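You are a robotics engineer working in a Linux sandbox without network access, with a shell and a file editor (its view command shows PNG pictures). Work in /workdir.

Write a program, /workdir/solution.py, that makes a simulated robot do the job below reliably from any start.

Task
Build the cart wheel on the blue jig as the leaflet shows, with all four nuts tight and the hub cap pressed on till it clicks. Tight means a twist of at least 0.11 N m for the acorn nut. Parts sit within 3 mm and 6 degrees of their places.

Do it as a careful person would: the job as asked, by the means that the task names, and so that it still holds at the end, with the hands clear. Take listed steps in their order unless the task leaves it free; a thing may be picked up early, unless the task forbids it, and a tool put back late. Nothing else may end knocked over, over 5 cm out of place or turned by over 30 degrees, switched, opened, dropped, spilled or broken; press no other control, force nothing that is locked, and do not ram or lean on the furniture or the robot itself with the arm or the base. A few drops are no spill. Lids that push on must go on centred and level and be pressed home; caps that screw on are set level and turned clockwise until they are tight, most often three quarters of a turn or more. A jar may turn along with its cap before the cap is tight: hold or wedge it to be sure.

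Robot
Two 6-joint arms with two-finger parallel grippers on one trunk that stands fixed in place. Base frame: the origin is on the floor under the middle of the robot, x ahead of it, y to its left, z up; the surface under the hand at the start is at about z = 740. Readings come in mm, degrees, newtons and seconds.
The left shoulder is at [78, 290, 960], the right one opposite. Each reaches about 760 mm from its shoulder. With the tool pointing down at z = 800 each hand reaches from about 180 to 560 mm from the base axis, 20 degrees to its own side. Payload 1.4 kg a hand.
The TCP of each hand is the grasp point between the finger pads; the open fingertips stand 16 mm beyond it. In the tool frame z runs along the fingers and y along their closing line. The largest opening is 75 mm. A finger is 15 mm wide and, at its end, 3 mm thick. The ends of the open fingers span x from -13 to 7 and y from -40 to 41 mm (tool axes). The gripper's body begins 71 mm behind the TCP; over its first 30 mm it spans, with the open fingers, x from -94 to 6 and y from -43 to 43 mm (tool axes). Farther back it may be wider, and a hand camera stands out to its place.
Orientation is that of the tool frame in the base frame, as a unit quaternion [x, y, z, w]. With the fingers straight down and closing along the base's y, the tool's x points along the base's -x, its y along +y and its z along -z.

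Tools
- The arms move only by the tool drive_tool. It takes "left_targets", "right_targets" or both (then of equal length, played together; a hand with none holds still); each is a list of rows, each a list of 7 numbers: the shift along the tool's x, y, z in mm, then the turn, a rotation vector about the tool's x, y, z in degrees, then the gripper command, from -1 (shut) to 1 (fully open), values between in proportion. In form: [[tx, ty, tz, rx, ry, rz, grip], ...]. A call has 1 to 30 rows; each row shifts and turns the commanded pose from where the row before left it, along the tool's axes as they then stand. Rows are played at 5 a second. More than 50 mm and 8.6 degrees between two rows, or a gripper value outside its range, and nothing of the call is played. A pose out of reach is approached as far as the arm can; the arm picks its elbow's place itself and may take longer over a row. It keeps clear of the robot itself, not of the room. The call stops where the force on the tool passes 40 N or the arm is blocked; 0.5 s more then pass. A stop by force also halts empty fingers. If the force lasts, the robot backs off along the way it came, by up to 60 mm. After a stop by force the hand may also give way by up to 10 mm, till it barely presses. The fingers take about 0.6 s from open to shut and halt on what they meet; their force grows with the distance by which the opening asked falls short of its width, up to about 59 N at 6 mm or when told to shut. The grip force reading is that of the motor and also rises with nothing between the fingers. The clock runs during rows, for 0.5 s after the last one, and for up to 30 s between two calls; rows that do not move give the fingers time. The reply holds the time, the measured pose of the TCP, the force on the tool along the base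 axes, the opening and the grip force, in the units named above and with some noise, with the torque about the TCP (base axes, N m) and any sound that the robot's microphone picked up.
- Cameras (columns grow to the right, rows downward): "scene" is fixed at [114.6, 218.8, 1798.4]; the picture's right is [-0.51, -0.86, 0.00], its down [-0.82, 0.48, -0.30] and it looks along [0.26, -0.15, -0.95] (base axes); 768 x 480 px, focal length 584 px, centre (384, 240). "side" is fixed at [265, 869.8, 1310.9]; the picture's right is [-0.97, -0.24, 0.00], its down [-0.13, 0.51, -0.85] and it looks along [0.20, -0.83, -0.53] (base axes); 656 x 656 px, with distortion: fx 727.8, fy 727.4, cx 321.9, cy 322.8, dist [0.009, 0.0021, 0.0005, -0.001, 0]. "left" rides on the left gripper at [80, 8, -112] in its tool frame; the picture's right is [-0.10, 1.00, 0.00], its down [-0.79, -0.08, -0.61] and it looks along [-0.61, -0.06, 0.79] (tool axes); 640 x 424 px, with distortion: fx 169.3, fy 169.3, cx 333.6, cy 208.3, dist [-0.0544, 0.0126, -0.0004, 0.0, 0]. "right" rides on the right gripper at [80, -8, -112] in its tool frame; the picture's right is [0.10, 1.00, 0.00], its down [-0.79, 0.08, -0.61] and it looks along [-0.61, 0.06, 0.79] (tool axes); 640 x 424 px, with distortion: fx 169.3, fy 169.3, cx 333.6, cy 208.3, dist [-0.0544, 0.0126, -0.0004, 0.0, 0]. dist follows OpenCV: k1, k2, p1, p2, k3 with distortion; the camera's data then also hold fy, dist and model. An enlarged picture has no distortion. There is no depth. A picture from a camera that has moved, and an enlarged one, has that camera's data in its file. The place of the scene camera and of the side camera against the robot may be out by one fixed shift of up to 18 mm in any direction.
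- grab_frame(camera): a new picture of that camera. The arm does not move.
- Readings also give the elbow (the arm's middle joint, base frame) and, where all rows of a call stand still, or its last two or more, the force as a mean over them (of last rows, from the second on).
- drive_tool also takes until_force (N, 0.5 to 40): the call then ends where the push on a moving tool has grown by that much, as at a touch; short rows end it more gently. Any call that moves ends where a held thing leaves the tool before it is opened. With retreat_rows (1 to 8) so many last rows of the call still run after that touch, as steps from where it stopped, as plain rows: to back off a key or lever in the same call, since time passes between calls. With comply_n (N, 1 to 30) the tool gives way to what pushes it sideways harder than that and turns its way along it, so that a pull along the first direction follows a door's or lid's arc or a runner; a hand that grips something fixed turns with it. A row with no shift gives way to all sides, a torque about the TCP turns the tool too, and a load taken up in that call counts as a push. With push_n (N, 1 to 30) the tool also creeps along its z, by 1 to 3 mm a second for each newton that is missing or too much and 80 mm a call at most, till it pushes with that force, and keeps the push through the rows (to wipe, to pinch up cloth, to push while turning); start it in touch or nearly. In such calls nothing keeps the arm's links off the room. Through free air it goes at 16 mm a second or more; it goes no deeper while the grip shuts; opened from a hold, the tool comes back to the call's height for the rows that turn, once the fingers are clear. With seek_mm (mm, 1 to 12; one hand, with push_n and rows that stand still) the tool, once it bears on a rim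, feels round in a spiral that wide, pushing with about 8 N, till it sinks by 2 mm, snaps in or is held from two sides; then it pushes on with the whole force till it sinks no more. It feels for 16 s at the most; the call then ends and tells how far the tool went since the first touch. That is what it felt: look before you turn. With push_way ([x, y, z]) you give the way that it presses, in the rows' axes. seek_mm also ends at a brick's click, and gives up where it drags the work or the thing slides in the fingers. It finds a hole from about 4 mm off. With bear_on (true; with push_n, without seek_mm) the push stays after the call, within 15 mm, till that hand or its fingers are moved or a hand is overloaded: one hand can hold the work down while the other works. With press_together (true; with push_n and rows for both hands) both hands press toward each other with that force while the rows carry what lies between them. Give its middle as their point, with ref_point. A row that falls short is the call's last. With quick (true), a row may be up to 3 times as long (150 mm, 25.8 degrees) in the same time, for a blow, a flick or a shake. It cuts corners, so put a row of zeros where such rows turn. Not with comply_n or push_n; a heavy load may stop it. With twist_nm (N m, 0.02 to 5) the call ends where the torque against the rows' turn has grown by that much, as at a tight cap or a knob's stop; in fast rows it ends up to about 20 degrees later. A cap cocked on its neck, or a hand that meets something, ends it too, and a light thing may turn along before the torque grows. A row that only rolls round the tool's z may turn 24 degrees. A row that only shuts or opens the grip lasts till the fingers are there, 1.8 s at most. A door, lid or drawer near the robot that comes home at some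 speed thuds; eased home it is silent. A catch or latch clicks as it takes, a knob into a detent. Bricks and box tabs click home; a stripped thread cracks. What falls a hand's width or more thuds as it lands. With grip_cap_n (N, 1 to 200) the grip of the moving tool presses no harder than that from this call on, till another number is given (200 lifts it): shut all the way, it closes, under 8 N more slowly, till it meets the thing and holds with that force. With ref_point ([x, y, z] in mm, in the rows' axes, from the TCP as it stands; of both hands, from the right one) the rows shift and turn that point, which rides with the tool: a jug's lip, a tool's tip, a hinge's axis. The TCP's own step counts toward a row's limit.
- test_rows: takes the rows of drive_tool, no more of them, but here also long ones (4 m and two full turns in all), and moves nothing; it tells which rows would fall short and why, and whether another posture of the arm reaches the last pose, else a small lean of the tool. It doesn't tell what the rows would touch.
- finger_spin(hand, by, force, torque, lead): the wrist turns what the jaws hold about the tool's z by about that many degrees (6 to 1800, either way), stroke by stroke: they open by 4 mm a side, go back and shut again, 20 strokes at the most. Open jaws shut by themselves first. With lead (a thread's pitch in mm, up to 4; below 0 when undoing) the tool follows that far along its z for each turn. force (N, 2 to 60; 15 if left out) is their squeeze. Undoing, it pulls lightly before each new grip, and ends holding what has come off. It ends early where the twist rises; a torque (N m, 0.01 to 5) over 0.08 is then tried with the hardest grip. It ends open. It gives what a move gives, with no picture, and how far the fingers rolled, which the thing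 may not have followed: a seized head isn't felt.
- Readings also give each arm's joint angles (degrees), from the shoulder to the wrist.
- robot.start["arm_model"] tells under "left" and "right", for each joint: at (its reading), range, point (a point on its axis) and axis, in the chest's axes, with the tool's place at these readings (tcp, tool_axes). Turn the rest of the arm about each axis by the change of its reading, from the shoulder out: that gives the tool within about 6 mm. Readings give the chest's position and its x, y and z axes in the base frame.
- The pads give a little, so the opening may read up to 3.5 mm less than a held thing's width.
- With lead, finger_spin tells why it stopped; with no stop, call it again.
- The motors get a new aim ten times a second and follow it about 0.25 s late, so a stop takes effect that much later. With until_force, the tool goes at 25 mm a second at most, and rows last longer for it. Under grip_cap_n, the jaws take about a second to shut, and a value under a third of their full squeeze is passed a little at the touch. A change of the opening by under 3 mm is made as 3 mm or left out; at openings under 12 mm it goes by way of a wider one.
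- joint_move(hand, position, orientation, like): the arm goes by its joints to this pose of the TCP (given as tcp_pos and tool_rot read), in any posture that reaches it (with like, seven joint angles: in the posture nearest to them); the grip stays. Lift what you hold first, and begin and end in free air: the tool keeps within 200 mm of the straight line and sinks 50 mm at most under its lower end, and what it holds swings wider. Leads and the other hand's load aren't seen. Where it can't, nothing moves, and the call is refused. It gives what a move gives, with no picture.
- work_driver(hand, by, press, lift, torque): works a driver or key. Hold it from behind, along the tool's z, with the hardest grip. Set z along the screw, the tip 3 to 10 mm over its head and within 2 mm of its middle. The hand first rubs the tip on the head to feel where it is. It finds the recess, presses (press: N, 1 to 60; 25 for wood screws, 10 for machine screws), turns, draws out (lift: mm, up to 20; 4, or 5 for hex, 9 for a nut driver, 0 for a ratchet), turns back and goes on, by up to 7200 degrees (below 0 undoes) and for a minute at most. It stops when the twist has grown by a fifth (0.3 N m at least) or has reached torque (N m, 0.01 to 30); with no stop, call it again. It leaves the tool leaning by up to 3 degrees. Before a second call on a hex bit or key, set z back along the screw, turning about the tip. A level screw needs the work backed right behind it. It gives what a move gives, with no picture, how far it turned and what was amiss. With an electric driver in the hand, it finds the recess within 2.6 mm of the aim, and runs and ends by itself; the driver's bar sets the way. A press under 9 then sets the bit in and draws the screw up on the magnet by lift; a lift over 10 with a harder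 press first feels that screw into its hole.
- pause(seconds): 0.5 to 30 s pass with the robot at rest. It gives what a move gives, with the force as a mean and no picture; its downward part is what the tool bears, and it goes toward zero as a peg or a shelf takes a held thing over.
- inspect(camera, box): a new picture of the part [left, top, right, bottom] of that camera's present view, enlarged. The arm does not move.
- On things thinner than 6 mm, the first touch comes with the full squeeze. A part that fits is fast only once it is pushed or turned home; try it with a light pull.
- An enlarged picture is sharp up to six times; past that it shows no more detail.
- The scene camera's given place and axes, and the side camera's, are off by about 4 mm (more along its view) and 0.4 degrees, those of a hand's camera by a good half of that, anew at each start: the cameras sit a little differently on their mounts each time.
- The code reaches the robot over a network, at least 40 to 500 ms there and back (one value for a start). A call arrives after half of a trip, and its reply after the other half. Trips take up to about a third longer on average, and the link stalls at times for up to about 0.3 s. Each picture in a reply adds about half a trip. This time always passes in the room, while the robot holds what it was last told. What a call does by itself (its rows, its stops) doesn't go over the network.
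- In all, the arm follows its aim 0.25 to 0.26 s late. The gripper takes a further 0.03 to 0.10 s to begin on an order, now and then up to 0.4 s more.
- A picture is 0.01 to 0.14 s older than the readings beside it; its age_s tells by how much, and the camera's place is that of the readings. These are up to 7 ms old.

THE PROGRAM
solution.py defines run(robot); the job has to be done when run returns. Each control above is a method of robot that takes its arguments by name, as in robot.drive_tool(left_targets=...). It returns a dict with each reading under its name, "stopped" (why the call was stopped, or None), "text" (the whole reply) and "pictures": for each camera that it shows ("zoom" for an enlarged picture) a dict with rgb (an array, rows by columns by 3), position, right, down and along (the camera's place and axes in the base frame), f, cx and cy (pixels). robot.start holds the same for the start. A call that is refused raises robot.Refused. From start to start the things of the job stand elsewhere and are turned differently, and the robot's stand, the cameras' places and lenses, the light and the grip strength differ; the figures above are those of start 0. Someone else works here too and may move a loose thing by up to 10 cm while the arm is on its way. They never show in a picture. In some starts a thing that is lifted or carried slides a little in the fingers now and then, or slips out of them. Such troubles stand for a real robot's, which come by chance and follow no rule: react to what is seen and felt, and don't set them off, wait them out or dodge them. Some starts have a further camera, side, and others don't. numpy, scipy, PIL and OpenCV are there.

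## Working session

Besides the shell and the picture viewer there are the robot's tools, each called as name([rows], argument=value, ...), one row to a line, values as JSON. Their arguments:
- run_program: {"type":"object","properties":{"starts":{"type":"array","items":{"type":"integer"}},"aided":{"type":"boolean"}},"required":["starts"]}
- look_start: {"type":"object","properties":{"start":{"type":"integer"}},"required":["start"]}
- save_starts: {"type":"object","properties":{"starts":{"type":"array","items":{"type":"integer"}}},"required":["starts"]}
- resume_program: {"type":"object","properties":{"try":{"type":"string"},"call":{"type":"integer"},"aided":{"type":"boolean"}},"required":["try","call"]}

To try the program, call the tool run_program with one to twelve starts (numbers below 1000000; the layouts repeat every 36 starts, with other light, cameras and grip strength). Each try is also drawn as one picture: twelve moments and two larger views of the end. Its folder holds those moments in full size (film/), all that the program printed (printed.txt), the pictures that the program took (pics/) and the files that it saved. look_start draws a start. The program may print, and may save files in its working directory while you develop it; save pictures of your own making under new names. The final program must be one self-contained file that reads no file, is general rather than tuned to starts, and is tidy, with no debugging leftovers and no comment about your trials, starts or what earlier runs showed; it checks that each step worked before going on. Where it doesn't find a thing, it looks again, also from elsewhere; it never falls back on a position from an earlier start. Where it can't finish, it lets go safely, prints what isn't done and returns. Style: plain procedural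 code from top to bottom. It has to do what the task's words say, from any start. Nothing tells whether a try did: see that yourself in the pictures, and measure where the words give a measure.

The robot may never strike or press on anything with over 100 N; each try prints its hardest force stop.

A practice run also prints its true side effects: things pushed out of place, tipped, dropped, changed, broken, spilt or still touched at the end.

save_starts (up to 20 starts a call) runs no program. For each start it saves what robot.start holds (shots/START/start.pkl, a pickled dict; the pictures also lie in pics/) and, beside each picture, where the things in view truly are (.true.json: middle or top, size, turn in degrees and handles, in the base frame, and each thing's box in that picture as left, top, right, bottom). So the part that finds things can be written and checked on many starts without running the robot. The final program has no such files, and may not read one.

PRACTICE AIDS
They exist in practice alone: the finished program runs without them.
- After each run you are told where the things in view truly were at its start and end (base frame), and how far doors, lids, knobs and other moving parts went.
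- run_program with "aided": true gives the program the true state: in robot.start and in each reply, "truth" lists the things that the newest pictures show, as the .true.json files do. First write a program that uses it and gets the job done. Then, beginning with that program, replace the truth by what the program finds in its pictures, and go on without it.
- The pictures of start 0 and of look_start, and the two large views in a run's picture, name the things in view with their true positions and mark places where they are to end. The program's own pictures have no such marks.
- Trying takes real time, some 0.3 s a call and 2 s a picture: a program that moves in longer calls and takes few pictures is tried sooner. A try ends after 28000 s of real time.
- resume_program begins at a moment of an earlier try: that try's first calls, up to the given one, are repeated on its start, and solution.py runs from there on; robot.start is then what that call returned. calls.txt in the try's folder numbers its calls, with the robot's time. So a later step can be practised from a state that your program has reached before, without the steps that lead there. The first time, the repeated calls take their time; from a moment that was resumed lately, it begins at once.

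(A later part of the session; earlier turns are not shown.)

View /workdir/v/a.png

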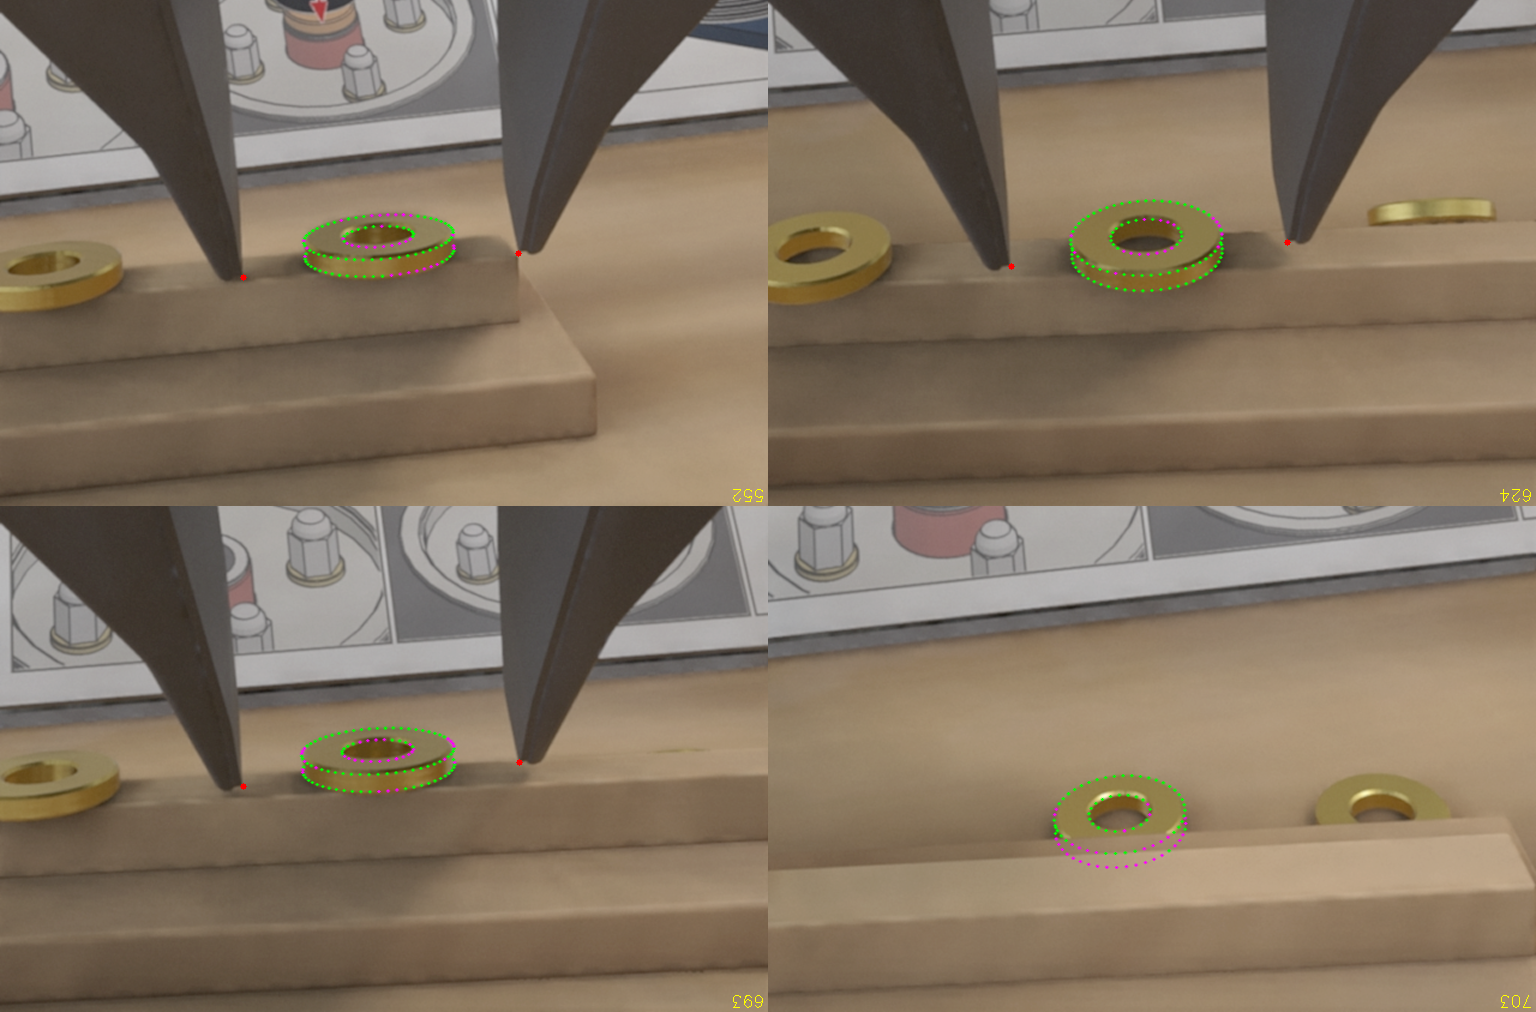

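```bash
cd /workdir && ls && wc -l src/* dev/* && cat src/p1_geom.py src/p2_arm.py
```

```text
__pycache__
build.sh
dev
lg
pics
runs
sheet.py
shots
solution.py
src
st
start0
v
      43 src/dbg.py
      92 src/p1_geom.py
     270 src/p2_arm.py
     257 src/p3_vision.py
     144 src/p4_shapes.py
     169 src/p5_setup.py
     160 src/p6_survey.py
     212 src/p7_pick.py
     250 src/p8_place.py
      49 dev/basic.py
      32 dev/dims.py
      35 dev/e10.py
       7 dev/e11.py
      24 dev/e12.py
      15 dev/e2.py
      17 dev/e3.py
      31 dev/e4.py
      28 dev/e5.py
      24 dev/e6.py
      48 dev/e7.py
      11 dev/e8.py
      16 dev/e9.py
       8 dev/fits.py
      54 dev/kin.py
       8 dev/m1.py
      37 dev/m10.py
      30 dev/m2.py
      14 dev/m3.py
      17 dev/m4.py
      11 dev/m5.py
      49 dev/m6.py
      12 dev/m7.py
      12 dev/m8.py
       5 dev/m9.py
      41 dev/off.py
      20 dev/plot.py
    5768 dev/poses1.pkl
    3737 dev/poses13.pkl
    4345 dev/poses15.pkl
    4209 dev/poses3.pkl
      10 dev/show.py
      11 dev/steps.py
      87 dev/vis.py
   20419 total
"""Builds the cart wheel on the blue jig. Lengths are in mm, angles in degrees, forces in N."""
import itertools

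import cv2
import numpy as np
from numpy.linalg import inv, norm
from scipy.linalg import block_diag
from scipy.spatial import ConvexHull
from scipy.spatial.transform import Rotation

cv2.setNumThreads(1)

TABLE = 740.0
SIDE = {'left': 1, 'right': -1}
OTHER = {'left': 'right', 'right': 'left'}
RAD = np.pi / 180

world = {}      # the robot, the jig, the loose parts and the parts that are built in
arms = {}       # what is known of each arm


class Trouble(Exception):
    """A step that cannot be finished."""


# ---------------------------------------------------------------- geometry

def rx(a):
    c, s = np.cos(a * RAD), np.sin(a * RAD)
    return np.array([[1, 0, 0], [0, c, -s], [0, s, c]])


def ry(a):
    c, s = np.cos(a * RAD), np.sin(a * RAD)
    return np.array([[c, 0, s], [0, 1, 0], [-s, 0, c]])


def rz(a):
    c, s = np.cos(a * RAD), np.sin(a * RAD)
    return np.array([[c, -s, 0], [s, c, 0], [0, 0, 1]])


def pose(rot=None, at=(0, 0, 0)):
    out = np.eye(4)
    out[:3, 3] = at
    if rot is not None:
        out[:3, :3] = rot
    return out


def shift(x=0.0, y=0.0, z=0.0):
    return pose(at=(x, y, z))


def apply(frame, points):
    return np.asarray(points, float) @ frame[:3, :3].T + frame[:3, 3]


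def twist(six):
    return pose(Rotation.from_rotvec(six[3:], degrees=True).as_matrix(), six[:3])


def untwist(frame):
    return np.r_[frame[:3, 3], Rotation.from_matrix(frame[:3, :3]).as_rotvec(degrees=True)]


def unit(v):
    return v / (norm(v, axis=-1, keepdims=True) + 1e-12)


def wrap(angle, period=360.0):
    return (angle + period / 2) % period - period / 2


def yaw_of(frame):
    """Turn about the vertical, for upright parts and for hands whose closing line is level."""
    return np.arctan2(-frame[0, 1], frame[1, 1]) / RAD


def lean_of(frame):
    return np.arccos(np.clip(frame[2, 2], -1, 1)) / RAD


def pointing(yaw, tilt):
    """Fingers down, their tips leaning by tilt towards the heading yaw."""
    return rz(yaw) @ ry(180 - tilt)


def blend(a, b, share):
    step = untwist(inv(a) @ b)
    return a @ twist(step * share)


# ---------------------------------------------------------------- the arms

LOWEST = np.array([-140, -80, 26, -83, 8, -110.0])
HIGHEST = np.array([165, 112, 168, 83, 172, 110.0])
FRICTION = np.array([0.5, 1.7, 0.9, 0.9, 0.7, 0.75])        # how far each joint trails its aim
SCATTER = np.array([0.1, 0.22, 0.3, 0.2, 0.16, 0.2])        # how well each joint makes a small step
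STIFFNESS = np.array([80, 80, 80, 10, 10, 10.0]) * RAD      # N m for each degree
ERROR_SIZES = np.r_[30, 30, 6, 0.02, 0.02, 4, [3] * 6, [3] * 6, [0.2] * 6, [1.0] * 6]
MIDDLE = np.array([30, 45, 70, 40, 90, 0.0])


def links(hand, q):
    """The frames of the six joints and of the tool, as the motors read them."""
    s = SIDE[hand]
    steps = [pose(rz(-s * q[0]), (60, 300 * s, 960)), pose(ry(q[1]), (20, 0, 0)), pose(ry(q[2]), (0, 0, 264)),
             pose(ry(q[3]), (-60, 0, 245)), pose(rx(-s * (q[4] - 90)), (0, 0, 74)), pose(rz(-s * q[5])),
             shift(44, 0, 166.3)]
    return list(itertools.accumulate(steps, np.matmul))


def jacobian(hand, q, point):
    """Shift of the point and turn of the tool for one degree of each joint."""
    f, s = links(hand, q), SIDE[hand]
    axes = np.array([-s * f[0][:3, 2], f[1][:3, 1], f[2][:3, 1], f[3][:3, 1], -s * f[4][:3, 0], -s * f[5][:3, 2]])
    levers = point - np.array([frame[:3, 3] for frame in f[:6]])
    return np.vstack([np.cross(axes, levers).T * RAD, axes.T])


def solve_joints(hand, tool):
    s, rot = SIDE[hand], tool[:3, :3]
    wrist = tool[:3, 3] - rot @ [44, 0, 166.3] - [60, 300 * s, 960]
    swing = np.arctan2(wrist[1], wrist[0]) / RAD
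    rot = rz(-swing) @ rot
    pitch, side = np.arctan2(rot[0, 2], rot[2, 2]) / RAD % 360, -np.arcsin(rot[1, 2]) / RAD
    rot = rx(-side) @ ry(-pitch) @ rot
    out, up = norm(wrist[:2]) - 20 - 74 * np.sin(pitch * RAD), wrist[2] - 74 * np.cos(pitch * RAD)
    upper, fore = 264, np.hypot(60, 245)
    bend = np.arccos(np.clip((out ** 2 + up ** 2 - upper ** 2 - fore ** 2) / (2 * upper * fore), -1, 1))
    shoulder = (np.arctan2(out, up) - np.arctan2(fore * np.sin(bend), upper + fore * np.cos(bend))) / RAD
    elbow = (bend + np.arctan2(60, 245)) / RAD
    roll = np.arctan2(rot[1, 0], rot[0, 0]) / RAD
    return np.array([-s * swing, shoulder, elbow, pitch - shoulder - elbow, 90 - s * side, -s * roll])


def error_terms(hand, q, play):
    """The arm's errors: of its foot, of its joints (zero, play, scale) and of its hand."""
    e = arms[hand]['errors']
    return twist(e[:6]), e[6:12] - e[18:24] * play + e[24:] * (q - MIDDLE) / 100, twist(e[12:18])


def model_pose(hand, q, play):
    foot, joints, palm = error_terms(hand, q, play)
    return foot @ links(hand, q + joints)[-1] @ palm


def hand_pose(hand):
    """Where the fingers truly are, as far as known."""
    arm = arms[hand]
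    return arm['patch'] @ model_pose(hand, arm['q'], arm['play'])


def joints_for(hand, target):
    arm = arms[hand]
    foot, _, palm = error_terms(hand, MIDDLE, 0)
    q = solve_joints(hand, inv(arm['patch'] @ foot) @ target @ inv(palm))
    return q - error_terms(hand, q, arm['play'])[1]


def joint_room(hand, target):
    q = joints_for(hand, target)
    return min((q - LOWEST).min(), (HIGHEST - q).min())


def fit_errors(hand):
    """Fits the arm's errors to all poses that its camera has measured against the jig."""
    arm = arms[hand]
    spread = np.array([0.4, 0.4, 0.4, 0.12, 0.12, 0.12])
    for _ in range(4):
        normal, right = np.diag(ERROR_SIZES ** -2.0), -arm['errors'] / ERROR_SIZES ** 2
        for q, play, seen in arm['sightings']:
            foot, joints, _ = error_terms(hand, q, play)
            here = model_pose(hand, q, play)
            miss = untwist(inv(here) @ world['jig']['pose'] @ seen) / spread
            local = np.kron(np.eye(2), here[:3, :3].T)
            by_foot = np.eye(6)
            by_foot[:3, 3:] = np.cross(np.eye(3), here[:3, 3] - foot[:3, 3]).T * RAD
            by_joint = (local @ np.kron(np.eye(2), foot[:3, :3])
                        @ jacobian(hand, q + joints, apply(inv(foot), here[:3, 3])))
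            rows = np.hstack([local @ by_foot, by_joint, np.eye(6), -by_joint * play, by_joint * (q - MIDDLE) / 100])
            rows /= spread[:, None]
            weight = 1 / (1 + miss @ miss / 30)
            normal += weight * rows.T @ rows
            right += weight * rows.T @ miss
        arm['errors'] = arm['errors'] + np.linalg.solve(normal, right)


def read_tool(reply, hand):
    return pose(Rotation.from_quat(reply[hand + '_tool_rot']).as_matrix(), reply[hand + '_tcp_pos'])


def read_joints(reply, hand):
    """The joint readings, with their rounding made good from the tool's pose."""
    q, tool = np.array(reply[hand + '_joint angles'])[[0, 1, 3, 4, 5, 6]], read_tool(reply, hand)
    here = links(hand, q)[-1]
    rows = jacobian(hand, q, here[:3, 3])
    miss = np.r_[tool[:3, 3] - here[:3, 3], untwist(tool @ inv(here))[3:]]
    return q + np.linalg.solve(rows.T @ rows + np.eye(6), rows.T @ miss)


def take_readings(reply):
    for hand, arm in arms.items():
        q = read_joints(reply, hand)
        arm['play'], arm['q'] = np.clip(arm['play'] + (q - arm['q']) / 0.17, -1, 1), q
        arm['width'] = reply[hand + '_grip_width']
        arm['force'] = np.array(reply[hand + '_wrist_force'])
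        arm['moment'] = np.array(reply[hand + '_moment'])


def rows_between(a, b, opening):
    step = untwist(inv(a) @ b)
    n = int(max(norm(step[:3]) / 48, norm(step[3:]) / 8.3)) + 1
    stops = [blend(a, b, i / n) for i in range(n + 1)]
    return [[*map(float, untwist(inv(p) @ r)), float(opening / 37.5 - 1)] for p, r in zip(stops, stops[1:])]


def send(hand, aims, opening=None, **options):
    """Plays joint aims, one a row. The opening is one value or one for each aim."""
    arm = arms[hand]
    openings = np.broadcast_to(arm['opening'] if opening is None else opening, len(aims))
    tools = [links(hand, q)[-1] for q in [arm['aim'], *aims]]
    rows = [row for a, b, o in zip(tools, tools[1:], openings) for row in rows_between(a, b, o)]
    arm['aim'], arm['opening'] = aims[-1], openings[-1]
    for first in range(0, len(rows), 30):
        reply = world['robot'].drive_tool(**{hand + '_targets': rows[first:first + 30]}, **options)
        take_readings(reply)
        if reply['stopped']:
            arm['aim'], arm['side'] = arm['q'], np.zeros(6)
            if 'left the tool' in reply['stopped']:
                raise Trouble('slipped')
            break
    return reply


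def bend(hand, point, force):
    """How far the aims must lie beyond the joints for a point of the hand to press with that force."""
    return jacobian(hand, arms[hand]['q'], point)[:3].T @ force / RAD / 1000 / STIFFNESS


def burden(hand):
    """How far the aims must lead to carry what the hand holds."""
    held = arms[hand]['held']
    return bend(hand, place_of(held)[:3, 3], [0, 0, WEIGHTS.get(held['kind'], 0)]) if held else np.zeros(6)


def trail(hand, side):
    """How far the aims must lead for the joints to move to these sides."""
    back, forth = arms[hand]['lead']
    return (forth + back) / 2 + side * (forth - back) / 2 + burden(hand)


def learn_trail(hand, slid, rate):
    """Joints that have just slid to rest show how far they trail."""
    arm = arms[hand]
    behind = arm['aim'] - arm['q'] - burden(hand)
    for j in np.flatnonzero(slid):
        way, side = int(arm['side'][j] > 0), arm['side'][j]
        found = np.clip(behind[j], side * FRICTION[j] - 2.5, side * FRICTION[j] + 2.5)
        arm['lead'][way, j] += rate * (found - arm['lead'][way, j])


def follow(hand, path, opening=None, extra=0.0, free=True, **options):
    """Takes the joints along a path, their aims leading by what friction takes, plus extra."""
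    arm = arms[hand]
    aims, turned_at, run = [], arm['q'].copy(), np.zeros(6)
    for q, more in zip(path, np.broadcast_to(extra, (len(path), 6))):
        going = abs(q - turned_at) > 0.12
        side = np.where(going, np.sign(q - turned_at), arm['side'])
        run = run * (side == arm['side']) + going * abs(q - turned_at)
        arm['side'], turned_at = side, np.where(going, q, turned_at)
        aims.append(q + trail(hand, arm['side']) + more)
    reply = send(hand, aims, opening, **options)
    if free:
        learn_trail(hand, run > 0.7, 0.4)
    return reply


def eased(n):
    return (1 - np.cos(np.arange(1, n + 1) * np.pi / n)) / 2


def line_to(hand, start, end, pace):
    """Joint path of a straight, eased move; pace is the mean step of a row."""
    step = untwist(inv(start) @ end)
    n = int(max(norm(step[:3]) / pace, norm(step[3:]) / min(5, pace / 3))) + 2
    path = [joints_for(hand, blend(start, end, share)) for share in eased(n)]
    return [np.clip(q, LOWEST - [0, 0, 8, 3, 3, 4], HIGHEST + 3) for q in path]


def move(hand, *targets, pace=25, opening=None, free=True):
    stops = [hand_pose(hand), *targets]
    path = [q for a, b in zip(stops, stops[1:]) for q in line_to(hand, a, b, pace)]
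    return follow(hand, path + path[-1:], opening, free=free)


def miss_of(hand, target, point):
    """Shift of a point of the hand, and turn, that would bring the hand to the target."""
    here = hand_pose(hand)
    return np.r_[apply(target, point) - apply(here, point), untwist(target @ inv(here))[3:]]


def nudge(hand, miss, point, allowed):
    """One small correction, by those joints that promise to leave the least of the miss."""
    arm = arms[hand]
    rows = jacobian(hand, arm['q'], apply(hand_pose(hand), point)) / allowed[:, None]
    miss = miss / allowed
    best = (np.inf,)
    for chosen in itertools.product((False, True), repeat=6):
        chosen = np.array(chosen)
        if chosen.any():
            part = rows[:, chosen]
            step = np.linalg.solve(part.T @ part + 0.01 * np.eye(chosen.sum()), part.T @ miss)
            cost = norm(miss - part @ step) ** 2 + 0.5 * norm(part * SCATTER[chosen]) ** 2
            if cost < best[0]:
                best = (cost, chosen, step)
    _, chosen, step = best
    before, goal = arm['q'], arm['q'].copy()
    goal[chosen] += step
    arm['side'][chosen] = np.sign(step)
    aim = goal + trail(hand, arm['side'] * chosen)
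    send(hand, [aim, aim])
    arm['asked'] = goal - before  #D
    learn_trail(hand, chosen & ((abs(arm['q'] - before) > 0.22) | (abs(goal - before) > 0.45)), 0.4)


def settle(hand, target, point=(0, 0, 0), allowed=(1, 1, 1, 1.5, 1.5, 1.5), tries=6):
    """Corrects the hand's pose until each part of its miss is about within what is allowed."""
    allowed = np.array(allowed, float)
    for _ in range(tries):
        miss = miss_of(hand, target, point)
        if norm(miss / allowed) < 1.3:
            return True
        nudge(hand, miss, point, allowed)
    return norm(miss_of(hand, target, point) / allowed) < 1.3


def set_fingers(hand, opening, rows=3, **options):
    return send(hand, [arms[hand]['aim']] * rows, opening, **options)


def relax(hand, opening=None):
    """Takes the strain out of the joints, and then sets the fingers."""
    arm = arms[hand]
    arm['side'] = np.zeros(6)
    rest = arm['q'] + trail(hand, arm['side'])
    send(hand, [rest] * 5, [arm['opening']] * 2 + [arm['opening'] if opening is None else opening] * 3)


def shoulder_way(hand, point):
    """The point's shift for each mm that the shoulder alone lowers it, and the joints' turn for that."""
    column = jacobian(hand, arms[hand]['q'], point)[:3, 1]
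    return column / -column[2], np.eye(6)[1] / -column[2]


def sink(hand, point, depth):
    """Lowers the point by the shoulder alone, the other joints resting."""
    arm = arms[hand]
    arm['side'] = np.eye(6)[1]
    first, step = arm['q'] + trail(hand, arm['side']), shoulder_way(hand, point)[1] * depth
    send(hand, [first + step * share for share in (0, 0.25, 0.5, 0.75, 1, 1)])
```

```bash
cd /workdir && cat src/p7_pick.py
```

```text
# ---------------------------------------------------------------- taking a part

# kind: width between the pads, distance of their middle from the axis, height of the fingers' lowest corner, squeeze
GRIPS = {
    'bolt': (8, 0, 8.5, 200),
    'lower bearing': (28, 0, 4, 200),
    'spacer': (18.6, 0, 14, 200),
    'red rim half': (33, 0, 37, 200),
    'upper bearing': (33, 0, 6, 200),
    'tyre': (41.5, 83, 20, 200),
    'white rim half': (9.8, 58.6, 4.7, 200),
    'washer': (18.5, 0, 0, 200),
    'nut': (13.9, 0, 7, 200),
    'seal': (32, 0, 2, 20),
    'cap': (39.4, 0, 13, 30),
}
# The white half is pinched aslant, so that the outer finger bears on both its flange and the foot of its wall.
SLANTS = {'white rim half': 34}
WEIGHTS = {'tyre': 3.5, 'red rim half': 1.8, 'white rim half': 1.4}
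YAWS = np.arange(-75, 76, 5)


def grasp_at(kind, place, yaw, tilt, side, above=0, spare=0):
    """The hand's pose at that height over its hold on a part, with the fingers open by spare more than its width."""
    _, aside, height, _ = GRIPS[kind]
    slant = SLANTS.get(kind, 0)
    corner = [-3 if height else -0.6, side * (aside + above * np.tan(slant * RAD)), height + above + spare / 2 * np.sin(slant * RAD)]
    return pose(rz(yaw) @ rx(-side * slant) @ pointing(0, tilt), place[:3, 3] + rz(yaw) @ corner) @ shift(*-CORNER)


def merit(hand, target, opening, things):
    """How well a hand pose suits: 0 at best, under -10 where it cannot be used."""
    q = joints_for(hand, target)
    room = min((q - LOWEST).min(), (HIGHEST - q).min())
    if room < 1:
        return -99.0
    points = apply(target, hand_points(hand, opening))
    high = points[:, 2] > points[:, 2].min() + 22
    tips, body = clearance(points[~high], things), clearance(points[high], things)
    across = -(SIDE[hand] * (points[:, 1] - world['jig']['pose'][1, 3])).min()
    return (1.2 * min(room - 9, 0) + 0.1 * min(room - 25, 0) + 0.5 * min(tips - 5, 0) + 8 * min(tips - 0.5, 0)
            + min(body - 12, 0) + 0.15 * min(110 - across, 0) - 0.03 * abs(q[4] - 90) - 0.01 * abs(q[5]))


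def choose_grasp(thing, seat, like=None):
    """The hand, and its yaw, tilt and side, that suit best both where the part lies and at its seat."""
    kind, place = thing['kind'], thing['pose']
    seat = shift(z=SEATS[kind][2]) @ seat
    width, aside = GRIPS[kind][:2]
    symmetry = KINDS[kind][6]
    around = [other for other in everything() if other is not thing]
    yaws = YAWS if kind != 'nut' else wrap(yaw_of(place) + 30, 60) + np.arange(-60, 61, 60)
    ways = list(itertools.product(SIDE, range(0 if kind in SLANTS else 12, 50, 6), (1, -1) if aside else (0,)))
    if like:
        yaws = yaws[abs(yaws - like[1]) <= max(15, abs(yaws - like[1]).min())]
        ways = [way for way in ways if way[0] == like[0] and abs(way[1] - like[2]) < 7 and way[2] == like[3]]
    best = (-np.inf,)
    for hand, tilt, side in ways:
        here = np.array([merit(hand, grasp_at(kind, place, yaw, tilt, side, 0, 14), width + 14, around) for yaw in yaws])
        if here.max() < best[0]:
            continue
        there = np.array([merit(hand, grasp_at(kind, seat, yaw, tilt, side, 0, 10), width + 10, assembly()) for yaw in YAWS])
        for yaw, score in zip(yaws, here):
            fitting = abs(wrap(YAWS - yaw_of(seat) - yaw + yaw_of(place), symmetry or 5)) < 2.6
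            score += there[fitting | (kind == 'nut')].max() - 0.05 * tilt
            best = max(best, (score, hand, yaw, tilt, side))
    dbg('grasp', kind, best)  #D
    if best[0] < -45:
        raise Trouble(f'no hand can take the {kind}')
    return best[1:]


def assembly():
    """The jig and the parts on it that can still be seen."""
    covered = ('lower bearing', 'spacer') if any(thing['kind'] == 'upper bearing' for thing in world['built']) else ()
    return [world['jig'], *(thing for thing in world['built'] if thing['kind'] not in covered)]


def find_again(hand, thing, reach, rise, turn=None):
    """Measures a loose part against the hand. It is known to stand on the table, which corrects the hand's height."""
    foot, face, _, outer, _ = KINDS[thing['kind']][2:]
    view = look(hand, apply(thing['pose'], (0, 0, (face - foot) * 0.6)), 2.4 * outer + 2 * reach + 22)
    trial = dict(thing)
    if not view or locate([view], trial, reach, [t for t in everything() if t is not thing], turn, rise) < 0.45:
        dbg('find_again failed', trial.get('match'))  #D
        return False
    x, y, z = trial['pose'][:3, 3]
    dbg('find_again', thing['kind'], trial['match'], trial['count'], untwist(inv(thing['pose']) @ trial['pose']))  #D
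    arms[hand]['patch'] = shift(z=TABLE + foot - z) @ arms[hand]['patch']
    thing['pose'] = pose(rz(yaw_of(trial['pose'])), (x, y, TABLE + foot))
    return True


def play_in_hand(thing, size=1.0):
    """The ways in which a held part can lie otherwise than thought: along the pads, and turned about its axis."""
    kind, back = thing['kind'], thing['pose'][:3, :3].T
    loose = 1.5 if GRIPS[kind][1] else 0.15
    ways = block_diag(back * [1.5, loose, 1.5], back * [2 * loose, 3, 2 * loose])
    return size * np.c_[ways, [0, 0, 0, 0, 0, 4 if KINDS[kind][6] else 0]]


def measure_held(views, part, screens=()):
    """Measures a held part: where it was, and failing that farther round and turned between the pads."""
    start, place = part['pose'], place_of(part, views)
    axes = (place @ inv(start))[:3, [0, 2]].T
    pivot = shift(*CORNER * [0, 0, 0.7])
    turns = [(0, tilt, 0) for tilt in (0, 4, -4, 8, -8, 14, -14, 22, -22)]
    if GRIPS[part['kind']][1]:
        spins = (0, 3, -3, 6, -6) if KINDS[part['kind']][6] else (0,)
        turns = list(itertools.product(np.arange(-6, 7, 2), (0, 3, -3), spins))
    best, match = start, 0.37
    for reach, turns in ((2.4, [(0, 0, 0)]), (9, turns)):
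        shifts, trials = grid(*((way, reach, reach / (6 if reach < 3 else 13)) for way in axes)), []
        for roll, tilt, spin in turns:
            part['pose'] = pivot @ pose(rx(roll) @ ry(tilt)) @ inv(pivot) @ start @ pose(rz(spin))
            step_by, score = best_shift(views, [part], shifts, screens)
            trials.append((score - norm((roll, tilt, spin)) / 400, start @ inv(place) @ step_by @ place_of(part, views)))
        part['pose'] = max(trials, key=lambda trial: trial[0])[1]
        fit(views, [part], [(part, play_in_hand(part))], screens, reaches=(6, 4, 3, 2, 2))
        if part['match'] > match + 0.08:
            best, match = part['pose'], part['match']
        if match > 0.75:
            break
    part.update(pose=best, match=match)
    return best is not start


def measure_built(views, part, screens):
    """Measures a part that has been set in, and rests anywhere on the way to its seat."""
    kind, start = part['kind'], part['pose']
    reach = SEATS[kind][1] / 2 + 2
    shifts = grid(((1, 0, 0), 0.8, 0.8), ((0, 1, 0), 0.8, 0.8), ((0, 0, 1), reach, 0.6)) + [0, 0, reach - 2]
    part['pose'] = part['seat'] @ pose(rz(yaw_of(start) - yaw_of(part['seat'])))
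    part['pose'] = best_shift(views, [part], shifts, screens)[0] @ part['pose']
    fit(views, [part], [(part, [1, 1, 1.5, 2, 2, 4 if KINDS[kind][6] else 0])], screens, reaches=(6, 4, 3, 2, 2))
    if part['match'] < 0.4:
        part['pose'] = start
    return part['match'] > 0.4


def close_on(hand, kind, target):
    """Shuts the fingers. Where they stand aslant, the hand sinks meanwhile, so that the lower one stays low."""
    width, _, _, squeeze = GRIPS[kind]
    if kind in SLANTS:
        path = line_to(hand, hand_pose(hand), shift(z=-3) @ target, 2)
        follow(hand, path, np.linspace(arms[hand]['opening'], width + 4, len(path)), free=False)
    set_fingers(hand, 0, 5, grip_cap_n=squeeze)


def land_astride(hand, thing, way):
    """Sets the fingertips down on what a flat part lies on, on both sides of its middle."""
    for _ in range(4):
        target = grasp_at(thing['kind'], thing['pose'], *way)
        corner = apply(target, CORNER)
        start = shift(*-3 * shoulder_way(hand, corner)[0]) @ target
        if miss_of(hand, start, CORNER)[2] > 1.5:
            move(hand, start, pace=3, free=False)
        settle(hand, start, CORNER, (0.8, 0.8, 1.2, 2, 2, 3))
        sink(hand, corner, 3.5 - miss_of(hand, target, CORNER)[2])
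        if not find_again(hand, thing, 3, 3):
            return
        miss = miss_of(hand, grasp_at(thing['kind'], thing['pose'], *way), CORNER)[:3] @ rz(way[0])
        dbg('   landed', miss)  #D
        if abs(miss[0]) < 1.5 and abs(miss[1]) < 3 and miss[2] > -1.2:
            return


def holds(hand, kind):
    return -4.5 < arms[hand]['width'] - GRIPS[kind][0] < 3


def take(thing, seat):
    """Picks the part up and tells with which hand; None if it was not where it had been seen."""
    kind = thing['kind']
    width, _, height, squeeze = GRIPS[kind]
    hand, *way = choose_grasp(thing, seat)
    arm, top = arms[hand], max(tube[5] for tube in thing['shape']['tubes'])
    travel(hand, grasp_at(kind, thing['pose'], *way, top - height + 35), min(width + 30, 75))
    if not find_again(hand, thing, 14, 16, 8 if KINDS[kind][5] > 50 else None):
        return None
    _, *way = choose_grasp(thing, seat, (hand, *way))
    for above, reach, allowed in ((top - height + 8, 6, 2.5), (4, 3, 1.2)):
        target = grasp_at(kind, thing['pose'], *way, above, 16)
        move(hand, target, pace=10, opening=width + 16)
        settle(hand, target, CORNER, (allowed, allowed, 2, 2, 2, 2), 3)
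        if not find_again(hand, thing, reach, reach, 5):
            return None
    if height:
        settle(hand, grasp_at(kind, thing['pose'], *way, 0, 16), CORNER, (1.2, 1.2, 0.7, 1.5, 1.5, 1.5))
    else:
        land_astride(hand, thing, way)
    target = grasp_at(kind, thing['pose'], *way)
    dbg('at grasp', miss_of(hand, target, CORNER))  #D
    close_on(hand, kind, target)
    dbg('closed', arm['width'], miss_of(hand, target, CORNER), arm['force'])  #D
    if not holds(hand, kind):
        relax(hand, width + 16)
        move(hand, grasp_at(kind, thing['pose'], *way, top - height + 20), pace=8)
        return None
    world['loose'] = [other for other in world['loose'] if other is not thing]
    held = inv(target if GRIPS[kind][1] else hand_pose(hand)) @ thing['pose']
    held[1, 3] = (inv(target) @ thing['pose'])[1, 3]
    thing.update(holder=hand, pose=held)
    arm['held'] = thing
    move(hand, shift(z=25) @ hand_pose(hand), pace=8)
    view = look(hand, place_of(thing)[:3, 3], 2.4 * KINDS[kind][5] + 30)
    before = thing['pose']  #D
    measure_held([view], thing)
    dbg('in hand', arm['width'], thing['match'], thing['count'], untwist(inv(before) @ thing['pose']), arm['force'])  #D
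    return hand
```

```bash
cd /workdir && cat src/p8_place.py; cat dev/steps.py; cat st; cat src/dbg.py
```

```text
# ---------------------------------------------------------------- setting a part in

# kind: height of its seat on the jig, height over the seat at which it meets its guide, and to which it is led
SEATS = {
    'bolt': (35.9, 4.6, 0),
    'lower bearing': (12.8, 59.5, 0),
    'spacer': (24.8, 47.5, 0),
    'red rim half': (10.7, 17, 0),
    'upper bearing': (54, 18.3, 7),
    'tyre': (14, 28.5, 13),
    'white rim half': (44.3, 21.7, 11),
    'washer': (47.3, 10.5, 1),
    'nut': (50, 8.1, 7),
    'seal': (66, 6.3, 0),
    'cap': (50, 24, 10),
}

# kind: radius and height at which the fingertips press on it, and their opening
PRESSES = {
    'upper bearing': (0, 12, 17),
    'tyre': (83, 41, 0),
    'white rim half': (65, 14.6, 0),
    'seal': (0, 7, 17),
    'cap': (0, 30.2, 8),
}


def adopt(view):
    """Takes the view's measured pose for that of its hand."""
    arm = arms[view['hand']]
    if min(norm(arm['q'] - q) for q, _, _ in arm['sightings']) > 10:
        record(view)
    arm['patch'] = view['pose'] @ inv(model_pose(view['hand'], arm['q'], arm['play']))


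def watch(hand):
    """Sets the hand's camera to look at the jig from the side."""
    spot = world['jig']['pose'][:3, 3] + [-10, 200 * SIDE[hand], 128]
    target = within_reach(hand, spot, heading(hand, spot), 25)
    if norm(untwist(inv(target) @ hand_pose(hand))) > 20:
        travel(hand, target, 0)


def sight(part, reach=3):
    """Both cameras measure their hands and the part, held or not, against what is built."""
    fixed, size = [thing for thing in assembly() if thing is not part], KINDS[part['kind']][5]
    covered = any(thing['kind'] == 'red rim half' for thing in fixed)
    span = 2.2 * size + 110 if size > 50 else 150 if covered else 115
    views = [view for view in (look(hand, apply(place_of(part), (0, 0, -3)), span) for hand in SIDE) if view]
    for view in views:
        align(view, fixed, place_of(part)[:3, 3], reach, [part])
    playing = [(thing, [0.3, 0.3, 0, 0, 0, 0.3]) for thing in fixed if thing['kind'] == 'white rim half']
    fit(views, fixed, [(view, [2, 2, 2, 0.5, 0.5, 0.5]) for view in views] + playing, [part])
    before = part['pose']  #D
    was = [hand_pose(v['hand']) for v in views]  #D
    for view in views:
        adopt(view)
    found = (measure_held if part['holder'] else measure_built)(views, part, fixed)
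    dbg('sight', DEV['fits'], [(t['kind'][:3], round(t['match'], 2), t['count']) for t in (*fixed, part) if t['count'] > 100 or t is part], untwist(inv(before) @ part['pose']), *[untwist(inv(w) @ v['pose'])[:3] for w, v in zip(was, views)])  #D
    return found


def turned_seat(part, seat):
    """The seat, turned to that one of its equal positions which suits the holding hand best."""
    kind, hand = part['kind'], part['holder']
    seats = [seat @ pose(rz(yaw)) for yaw in range(0, 360, 5 if kind == 'nut' else KINDS[kind][6] or 5)]
    return max(seats, key=lambda turned: merit(hand, over(part, turned, SEATS[kind][2]), GRIPS[kind][0] + 10, assembly())
               - 3 * out_of_sight(hand, over(part, turned, SEATS[kind][1]), apply(seat, (0, 0, SEATS[kind][1]))))


def out_of_sight(hand, target, point):
    """Whether the hub hides the point from the hand's camera."""
    hub = shape(tubes=[(0, 20, 0, 68)])
    point, eye = apply(inv(world['jig']['pose']), [point, (target @ arms[hand]['mount'])[:3, 3]])
    return hidden(point[None], eye, hub, 0)[0]


def over(part, seat, height):
    """The hand's pose that holds the part at that height over the seat."""
    return shift(z=height) @ seat @ inv(part['pose'])


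def offset(part, seat):
    """Shift and turn of the part from its seat, in the world's axes."""
    place = place_of(part)
    return np.r_[place[:3, 3] - seat[:3, 3], untwist(place @ inv(seat))[3:]]


def line_up(part, seat, entry):
    """Corrects the hand until the part would meet its guide, if the shoulder alone lowered it."""
    kind = part['kind']
    lean = 1.2 if KINDS[kind][5] > 50 else 2.5
    allowed = np.array([0.7, 0.7, 1.5, lean, lean, {0: 30, 60: 2.2, 90: 0.8}[KINDS[kind][6] * (kind != 'nut')]])
    for nudges in (3, 3, 2, 0):
        sight(part, 3)
        for count in range(nudges + 1):
            miss = offset(part, seat)
            gap = miss[2] - entry
            miss[:3] = *(miss[:3] + shoulder_way(part['holder'], place_of(part)[:3, 3])[0] * gap)[:2], gap - np.clip(gap, 2, 6)
            good = norm(miss / allowed) < 1.5
            if good or count == nudges:
                break
            nudge(part['holder'], -miss, part['pose'][:3, 3], allowed)
        dbg('   line', count, gap, miss)  #D
        if good and count == 0:
            return


def wiggle(part, seat, height, push, shake, turns=2):
    """Presses the part towards that height over its seat, with a small circling force to free it."""
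    hand, point = part['holder'], place_of(part)[:3, 3]
    arm, miss, step = arms[hand], offset(part, seat), np.zeros(6)
    wish = -np.r_[1.3 * miss[:2], np.clip(miss[2] - height, 0, 10), miss[3:]]
    rows = jacobian(hand, arm['q'], point)
    if push > 2 or turns == 1:
        step = np.linalg.solve(rows, wish * [0.3, 0.3, 1, 0.5, 0.5, 0])
    else:
        step[[1, 3, 4]] = np.linalg.solve(rows[:3, [1, 3, 4]], wish[:3])
    arm['side'] = np.eye(6)[1] + np.clip(step, -1, 1) * [0, 0, 1, 0, 0, 0]
    middle = arm['q'] + step + trail(hand, arm['side'])
    send(hand, [middle + bend(hand, point, rz(60 * k) @ [shake * share, 0, -push])
                for k, share in enumerate([0, 0.7, *[1] * (6 * turns - 3), 0.7, 0.4, 0])])


def enter(part, seat):
    """Brings the part onto its guide, with another try wherever it comes to rest beside it."""
    entry = SEATS[part['kind']][1]
    for _ in range(8):
        move(part['holder'], over(part, seat, entry + 5), pace=6, free=offset(part, seat)[2] > entry + 3)
        line_up(part, seat, entry)
        sink(part['holder'], place_of(part)[:3, 3], offset(part, seat)[2] - entry + 5)
        for shake in (1, 2, 0):
            sight(part)
            miss = offset(part, seat)
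            dbg('   enter', miss, arms[part['holder']]['force'])  #D
            if miss[2] < entry - 2.5 and norm(miss[:2]) < 3:
                return
            if shake == 0 or norm(miss[:2]) > 2.6:
                break
            wiggle(part, seat, entry - 5, 2, shake)
    raise Trouble(f"the {part['kind']} does not go into its place")


def lead_down(part, seat):
    """Leads the part down its guide as far as the fingers have room, pressing harder while it sticks."""
    height, push = SEATS[part['kind']][2], 1
    while push < 34:
        before = offset(part, seat)[2]
        if before < height + 0.8:
            sight(part)
            before = offset(part, seat)[2]
            if before < height + 0.8:
                return
        wiggle(part, seat, height - 2, push, 1, 1)
        dbg('   lead', push, offset(part, seat), arms[part['holder']]['force'])  #D
        if before - offset(part, seat)[2] < 4:
            push += 3
    sight(part)
    dbg('   led', offset(part, seat), arms[part['holder']]['force'])  #D


def let_go(part, seat):
    """Opens the fingers, draws the hand up and looks where the part has come to rest."""
    hand = part['holder']
    away = unit((hand_pose(hand)[:3, 3] - seat[:3, 3]) * [1, 1, 0]) * np.tan(SLANTS.get(part['kind'], 0) * RAD)
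    relax(hand, GRIPS[part['kind']][0] + 12)
    part.update(holder=None, pose=seat, seat=seat)
    arms[hand]['held'] = None
    world['built'].append(part)
    move(hand, shift(*35 * away[:2], 35) @ hand_pose(hand), pace=8)
    sight(part)
    dbg('RESTS', part['kind'], offset(part, seat), part['match'])  #D


def press(hand, part, spot, opening, force):
    """Presses on a spot of the part with the fingertips."""
    goal = pose(at=spot)
    target = max((pose(pointing(yaw, tilt), spot) @ shift(*-CORNER) for yaw in YAWS for tilt in range(12, 50, 6)),
                 key=lambda p: merit(hand, shift(z=3) @ p, opening, assembly()) + 3 * abs(p[2, 2]))
    tip = {'holder': hand, 'pose': inv(target) @ goal}
    move(hand, over(tip, goal, max(offset(tip, goal)[2], 20)), over(tip, goal, 8), pace=10, opening=opening)
    sight(part)
    settle(hand, over(tip, goal, 4), CORNER, (0.9, 0.9, 2, 3, 3, 5))
    sink(hand, spot, offset(tip, goal)[2] + 2)
    for push in np.linspace(0, force, 5)[1:]:
        wiggle(tip, goal, -3, push, 1, 1)
        dbg('   press', push, offset(tip, goal), arms[hand]['force'])  #D
    relax(hand)
    move(hand, shift(z=30) @ hand_pose(hand), pace=8)
    sight(part)
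    dbg('PRESSED', part['kind'], offset(part, part['seat']), part['match'])  #D


def seated(part):
    miss = offset(part, part['seat'])
    return part['match'] > 0.4 and norm(miss[:2]) < 2.5 and miss[2] < 1 and norm(miss[3:5]) < 4


def count_in(part):
    """A part that has been seen on its seat serves as a landmark from then on, unless it is covered."""
    kind, seat = part['kind'], part['seat']
    slack = offset(part, seat)[:2] * (kind in ('tyre', 'white rim half', 'washer'))
    part['pose'] = shift(*slack) @ seat @ pose(rz(yaw_of(part['pose']) - yaw_of(seat)))
    part['shape'] = BUILT_SHAPES.get(kind, part['shape'])


def press_home(hand, part):
    """Presses a part that has stopped short of its seat, on its highest side if it is wide."""
    radius, top, opening = PRESSES[part['kind']]
    for force in (20, 28, 32, 32):
        if seated(part):
            return
        spots = apply(part['pose'], corners(12, 2 * radius, top))
        press(hand, part, spots[spots[:, 2].argmax()], opening, force)


def fetch(kind, seat):
    """Takes a part of that kind and holds it over its seat, the other hand watching."""
    for _ in range(4):
        parts = [thing for thing in world['loose'] if thing['kind'] == kind]
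        if not parts:
            survey(wanted=kind)
            continue
        part = min(parts, key=lambda thing: norm(thing['pose'][:2, 3] - seat[:2, 3]))
        if take(part, seat):
            watch(OTHER[part['holder']])
            seat = turned_seat(part, seat)
            travel(part['holder'], over(part, seat, max(SEATS[kind][1] + 18, PIN_TOP + 12 - SEATS[kind][0])))
            sight(part, 8)
            return part, seat
        world['loose'] = [thing for thing in world['loose'] if thing is not part]
        survey(part['pose'][:3, 3], kind)
    raise Trouble(f'the {kind} could not be taken')


def seat_for(kind, stud=(0, 0)):
    return world['jig']['pose'] @ pose(rz(30 if kind == 'bolt' else 0), (*stud, SEATS[kind][0]))


def build_in(kind, stud=(0, 0)):
    part, seat = fetch(kind, seat_for(kind, stud))
    enter(part, seat)
    lead_down(part, seat)
    hand = part['holder']
    let_go(part, seat)
    if kind in PRESSES:
        press_home(hand, part)
    count_in(part)
STEPS=[*[('bolt',s) for s in STUDS],('lower bearing',),('spacer',),('red rim half',),('upper bearing',),('tyre',),('white rim half',),*[('washer',s) for s in STUDS],*[('nut',s) for s in STUDS],('seal',),('cap',)]
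def run(robot):
    if FROM: restore(Spy(robot),f'/workdir/runs/{FROM}.pkl')
    else:
        wake(Spy(robot)); get_ready(); checkpoint('cal')
        survey(); dbg('missing',missing()); checkpoint('0')
    for t in world['loose']: t['pose'][2,3]=TABLE+KINDS[t['kind']][2]
    try:
        for i in range(len(world['built']),UPTO):
            dbg('STEP',i,STEPS[i]);build_in(*STEPS[i]);checkpoint(str(i+1))
    except Trouble as e: dbg('TROUBLE',e)
#!/bin/bash
# st UPTO [run/state] : builds the stepwise program; prints the call to resume from
cd /workdir; (echo "UPTO=$1; FROM='$2'"; cat dev/steps.py) > /tmp/e.py; ./build.sh /tmp/e.py
[ -n "$2" ] && python -c "import pickle;print('call',pickle.load(open('runs/$2.pkl','rb'))[2])"; true

# ---------------------------------------------------------------- DEV
import pickle, time, os, copy
np.set_printoptions(precision=2, suppress=True, linewidth=200)
DEV = dict(calls=0, pics=0, fits=0, t=0, log=open('log.txt', 'a', buffering=1), t0=time.time())
def dbg(*a):
    print(f"[{DEV['calls']}|{DEV['t']:.0f}s]", *[f'{x:.2f}' if isinstance(x, (float, np.floating)) else x for x in a], file=DEV['log'])
class Spy:
    def __init__(s, r): s.r = r; s.start = r.start
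    def __getattr__(s, name):
        def call(**kw):
            out = getattr(s.r, name)(**kw); DEV['calls'] += 1; DEV['t'] = out.get('time', DEV['t'])
            if name in ('inspect', 'grab_frame'): DEV['pics'] += 1
            else:
                DEV['reply'] = out
                for l in out['text'].split('\n'):
                    if not l.startswith(('time', 'left_', 'right_', 'chest', 'left joints', 'right joints')): dbg('   >>', l[:300])
            if 'truth' in out: DEV['truth'] = out['truth']
            return out
        return call
_picture_of, _fit = picture_of, fit
def picture_of(hand, box):
    v = _picture_of(hand, box); v['n'] = DEV['pics']; v['call'] = DEV['calls']; return v
def lite(x):
    if isinstance(x, dict) and 'rgb' in x: return {k: copy.deepcopy(v) for k, v in x.items() if k not in ('rgb', 'slopes', 'fingers')}
    return {k: copy.deepcopy(v) for k, v in x.items() if k != 'shape'}
def keep(tag, views, things=(), **more):
    with open('views.pkl', 'ab') as f:
        pickle.dump(dict(tag=tag, views=[lite(v) for v in views if v], things=[lite(t) for t in things], mounts={h: arms[h]['mount'] for h in arms}, **more), f)
def fit(views, things, free, screens=(), **kw):
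    allt = [*things, *screens]; items = [*views, *allt]
    pre = [lite(x) for x in items]
    _fit(views, things, free, screens, **kw)
    DEV['fits'] += 1
    keep('fit', views, allt, n=len(things), pre=pre, free=[([x is i for x in items].index(True), s) for i, s in free], kw=kw, call=DEV['calls'], id=DEV['fits'])
def checkpoint(name):
    w = {k: v for k, v in world.items() if k != 'robot'}
    pickle.dump((w, arms, DEV['calls']), open(f'state_{name}.pkl', 'wb')); dbg('CHECKPOINT', name, f"real {time.time()-DEV['t0']:.0f} cpu {time.process_time():.0f}")
def restore(robot, path):
    w, a, DEV['calls'] = pickle.load(open(path, 'rb')); world.update(w, robot=robot); arms.update(a)
    for t in [world['jig'], *world['loose'], *world['built'], *[x['held'] for x in arms.values() if x['held']]]: t['shape'] = SHAPES[t['kind']]
    for t in world['built']:
        if 'seat' in t and t['kind']!='nut': t['seat']=pose(t['seat'][:3,:3],(*t['seat'][:2,3],world['jig']['pose'][2,3]+SEATS[t['kind']][0])); count_in(t)
```

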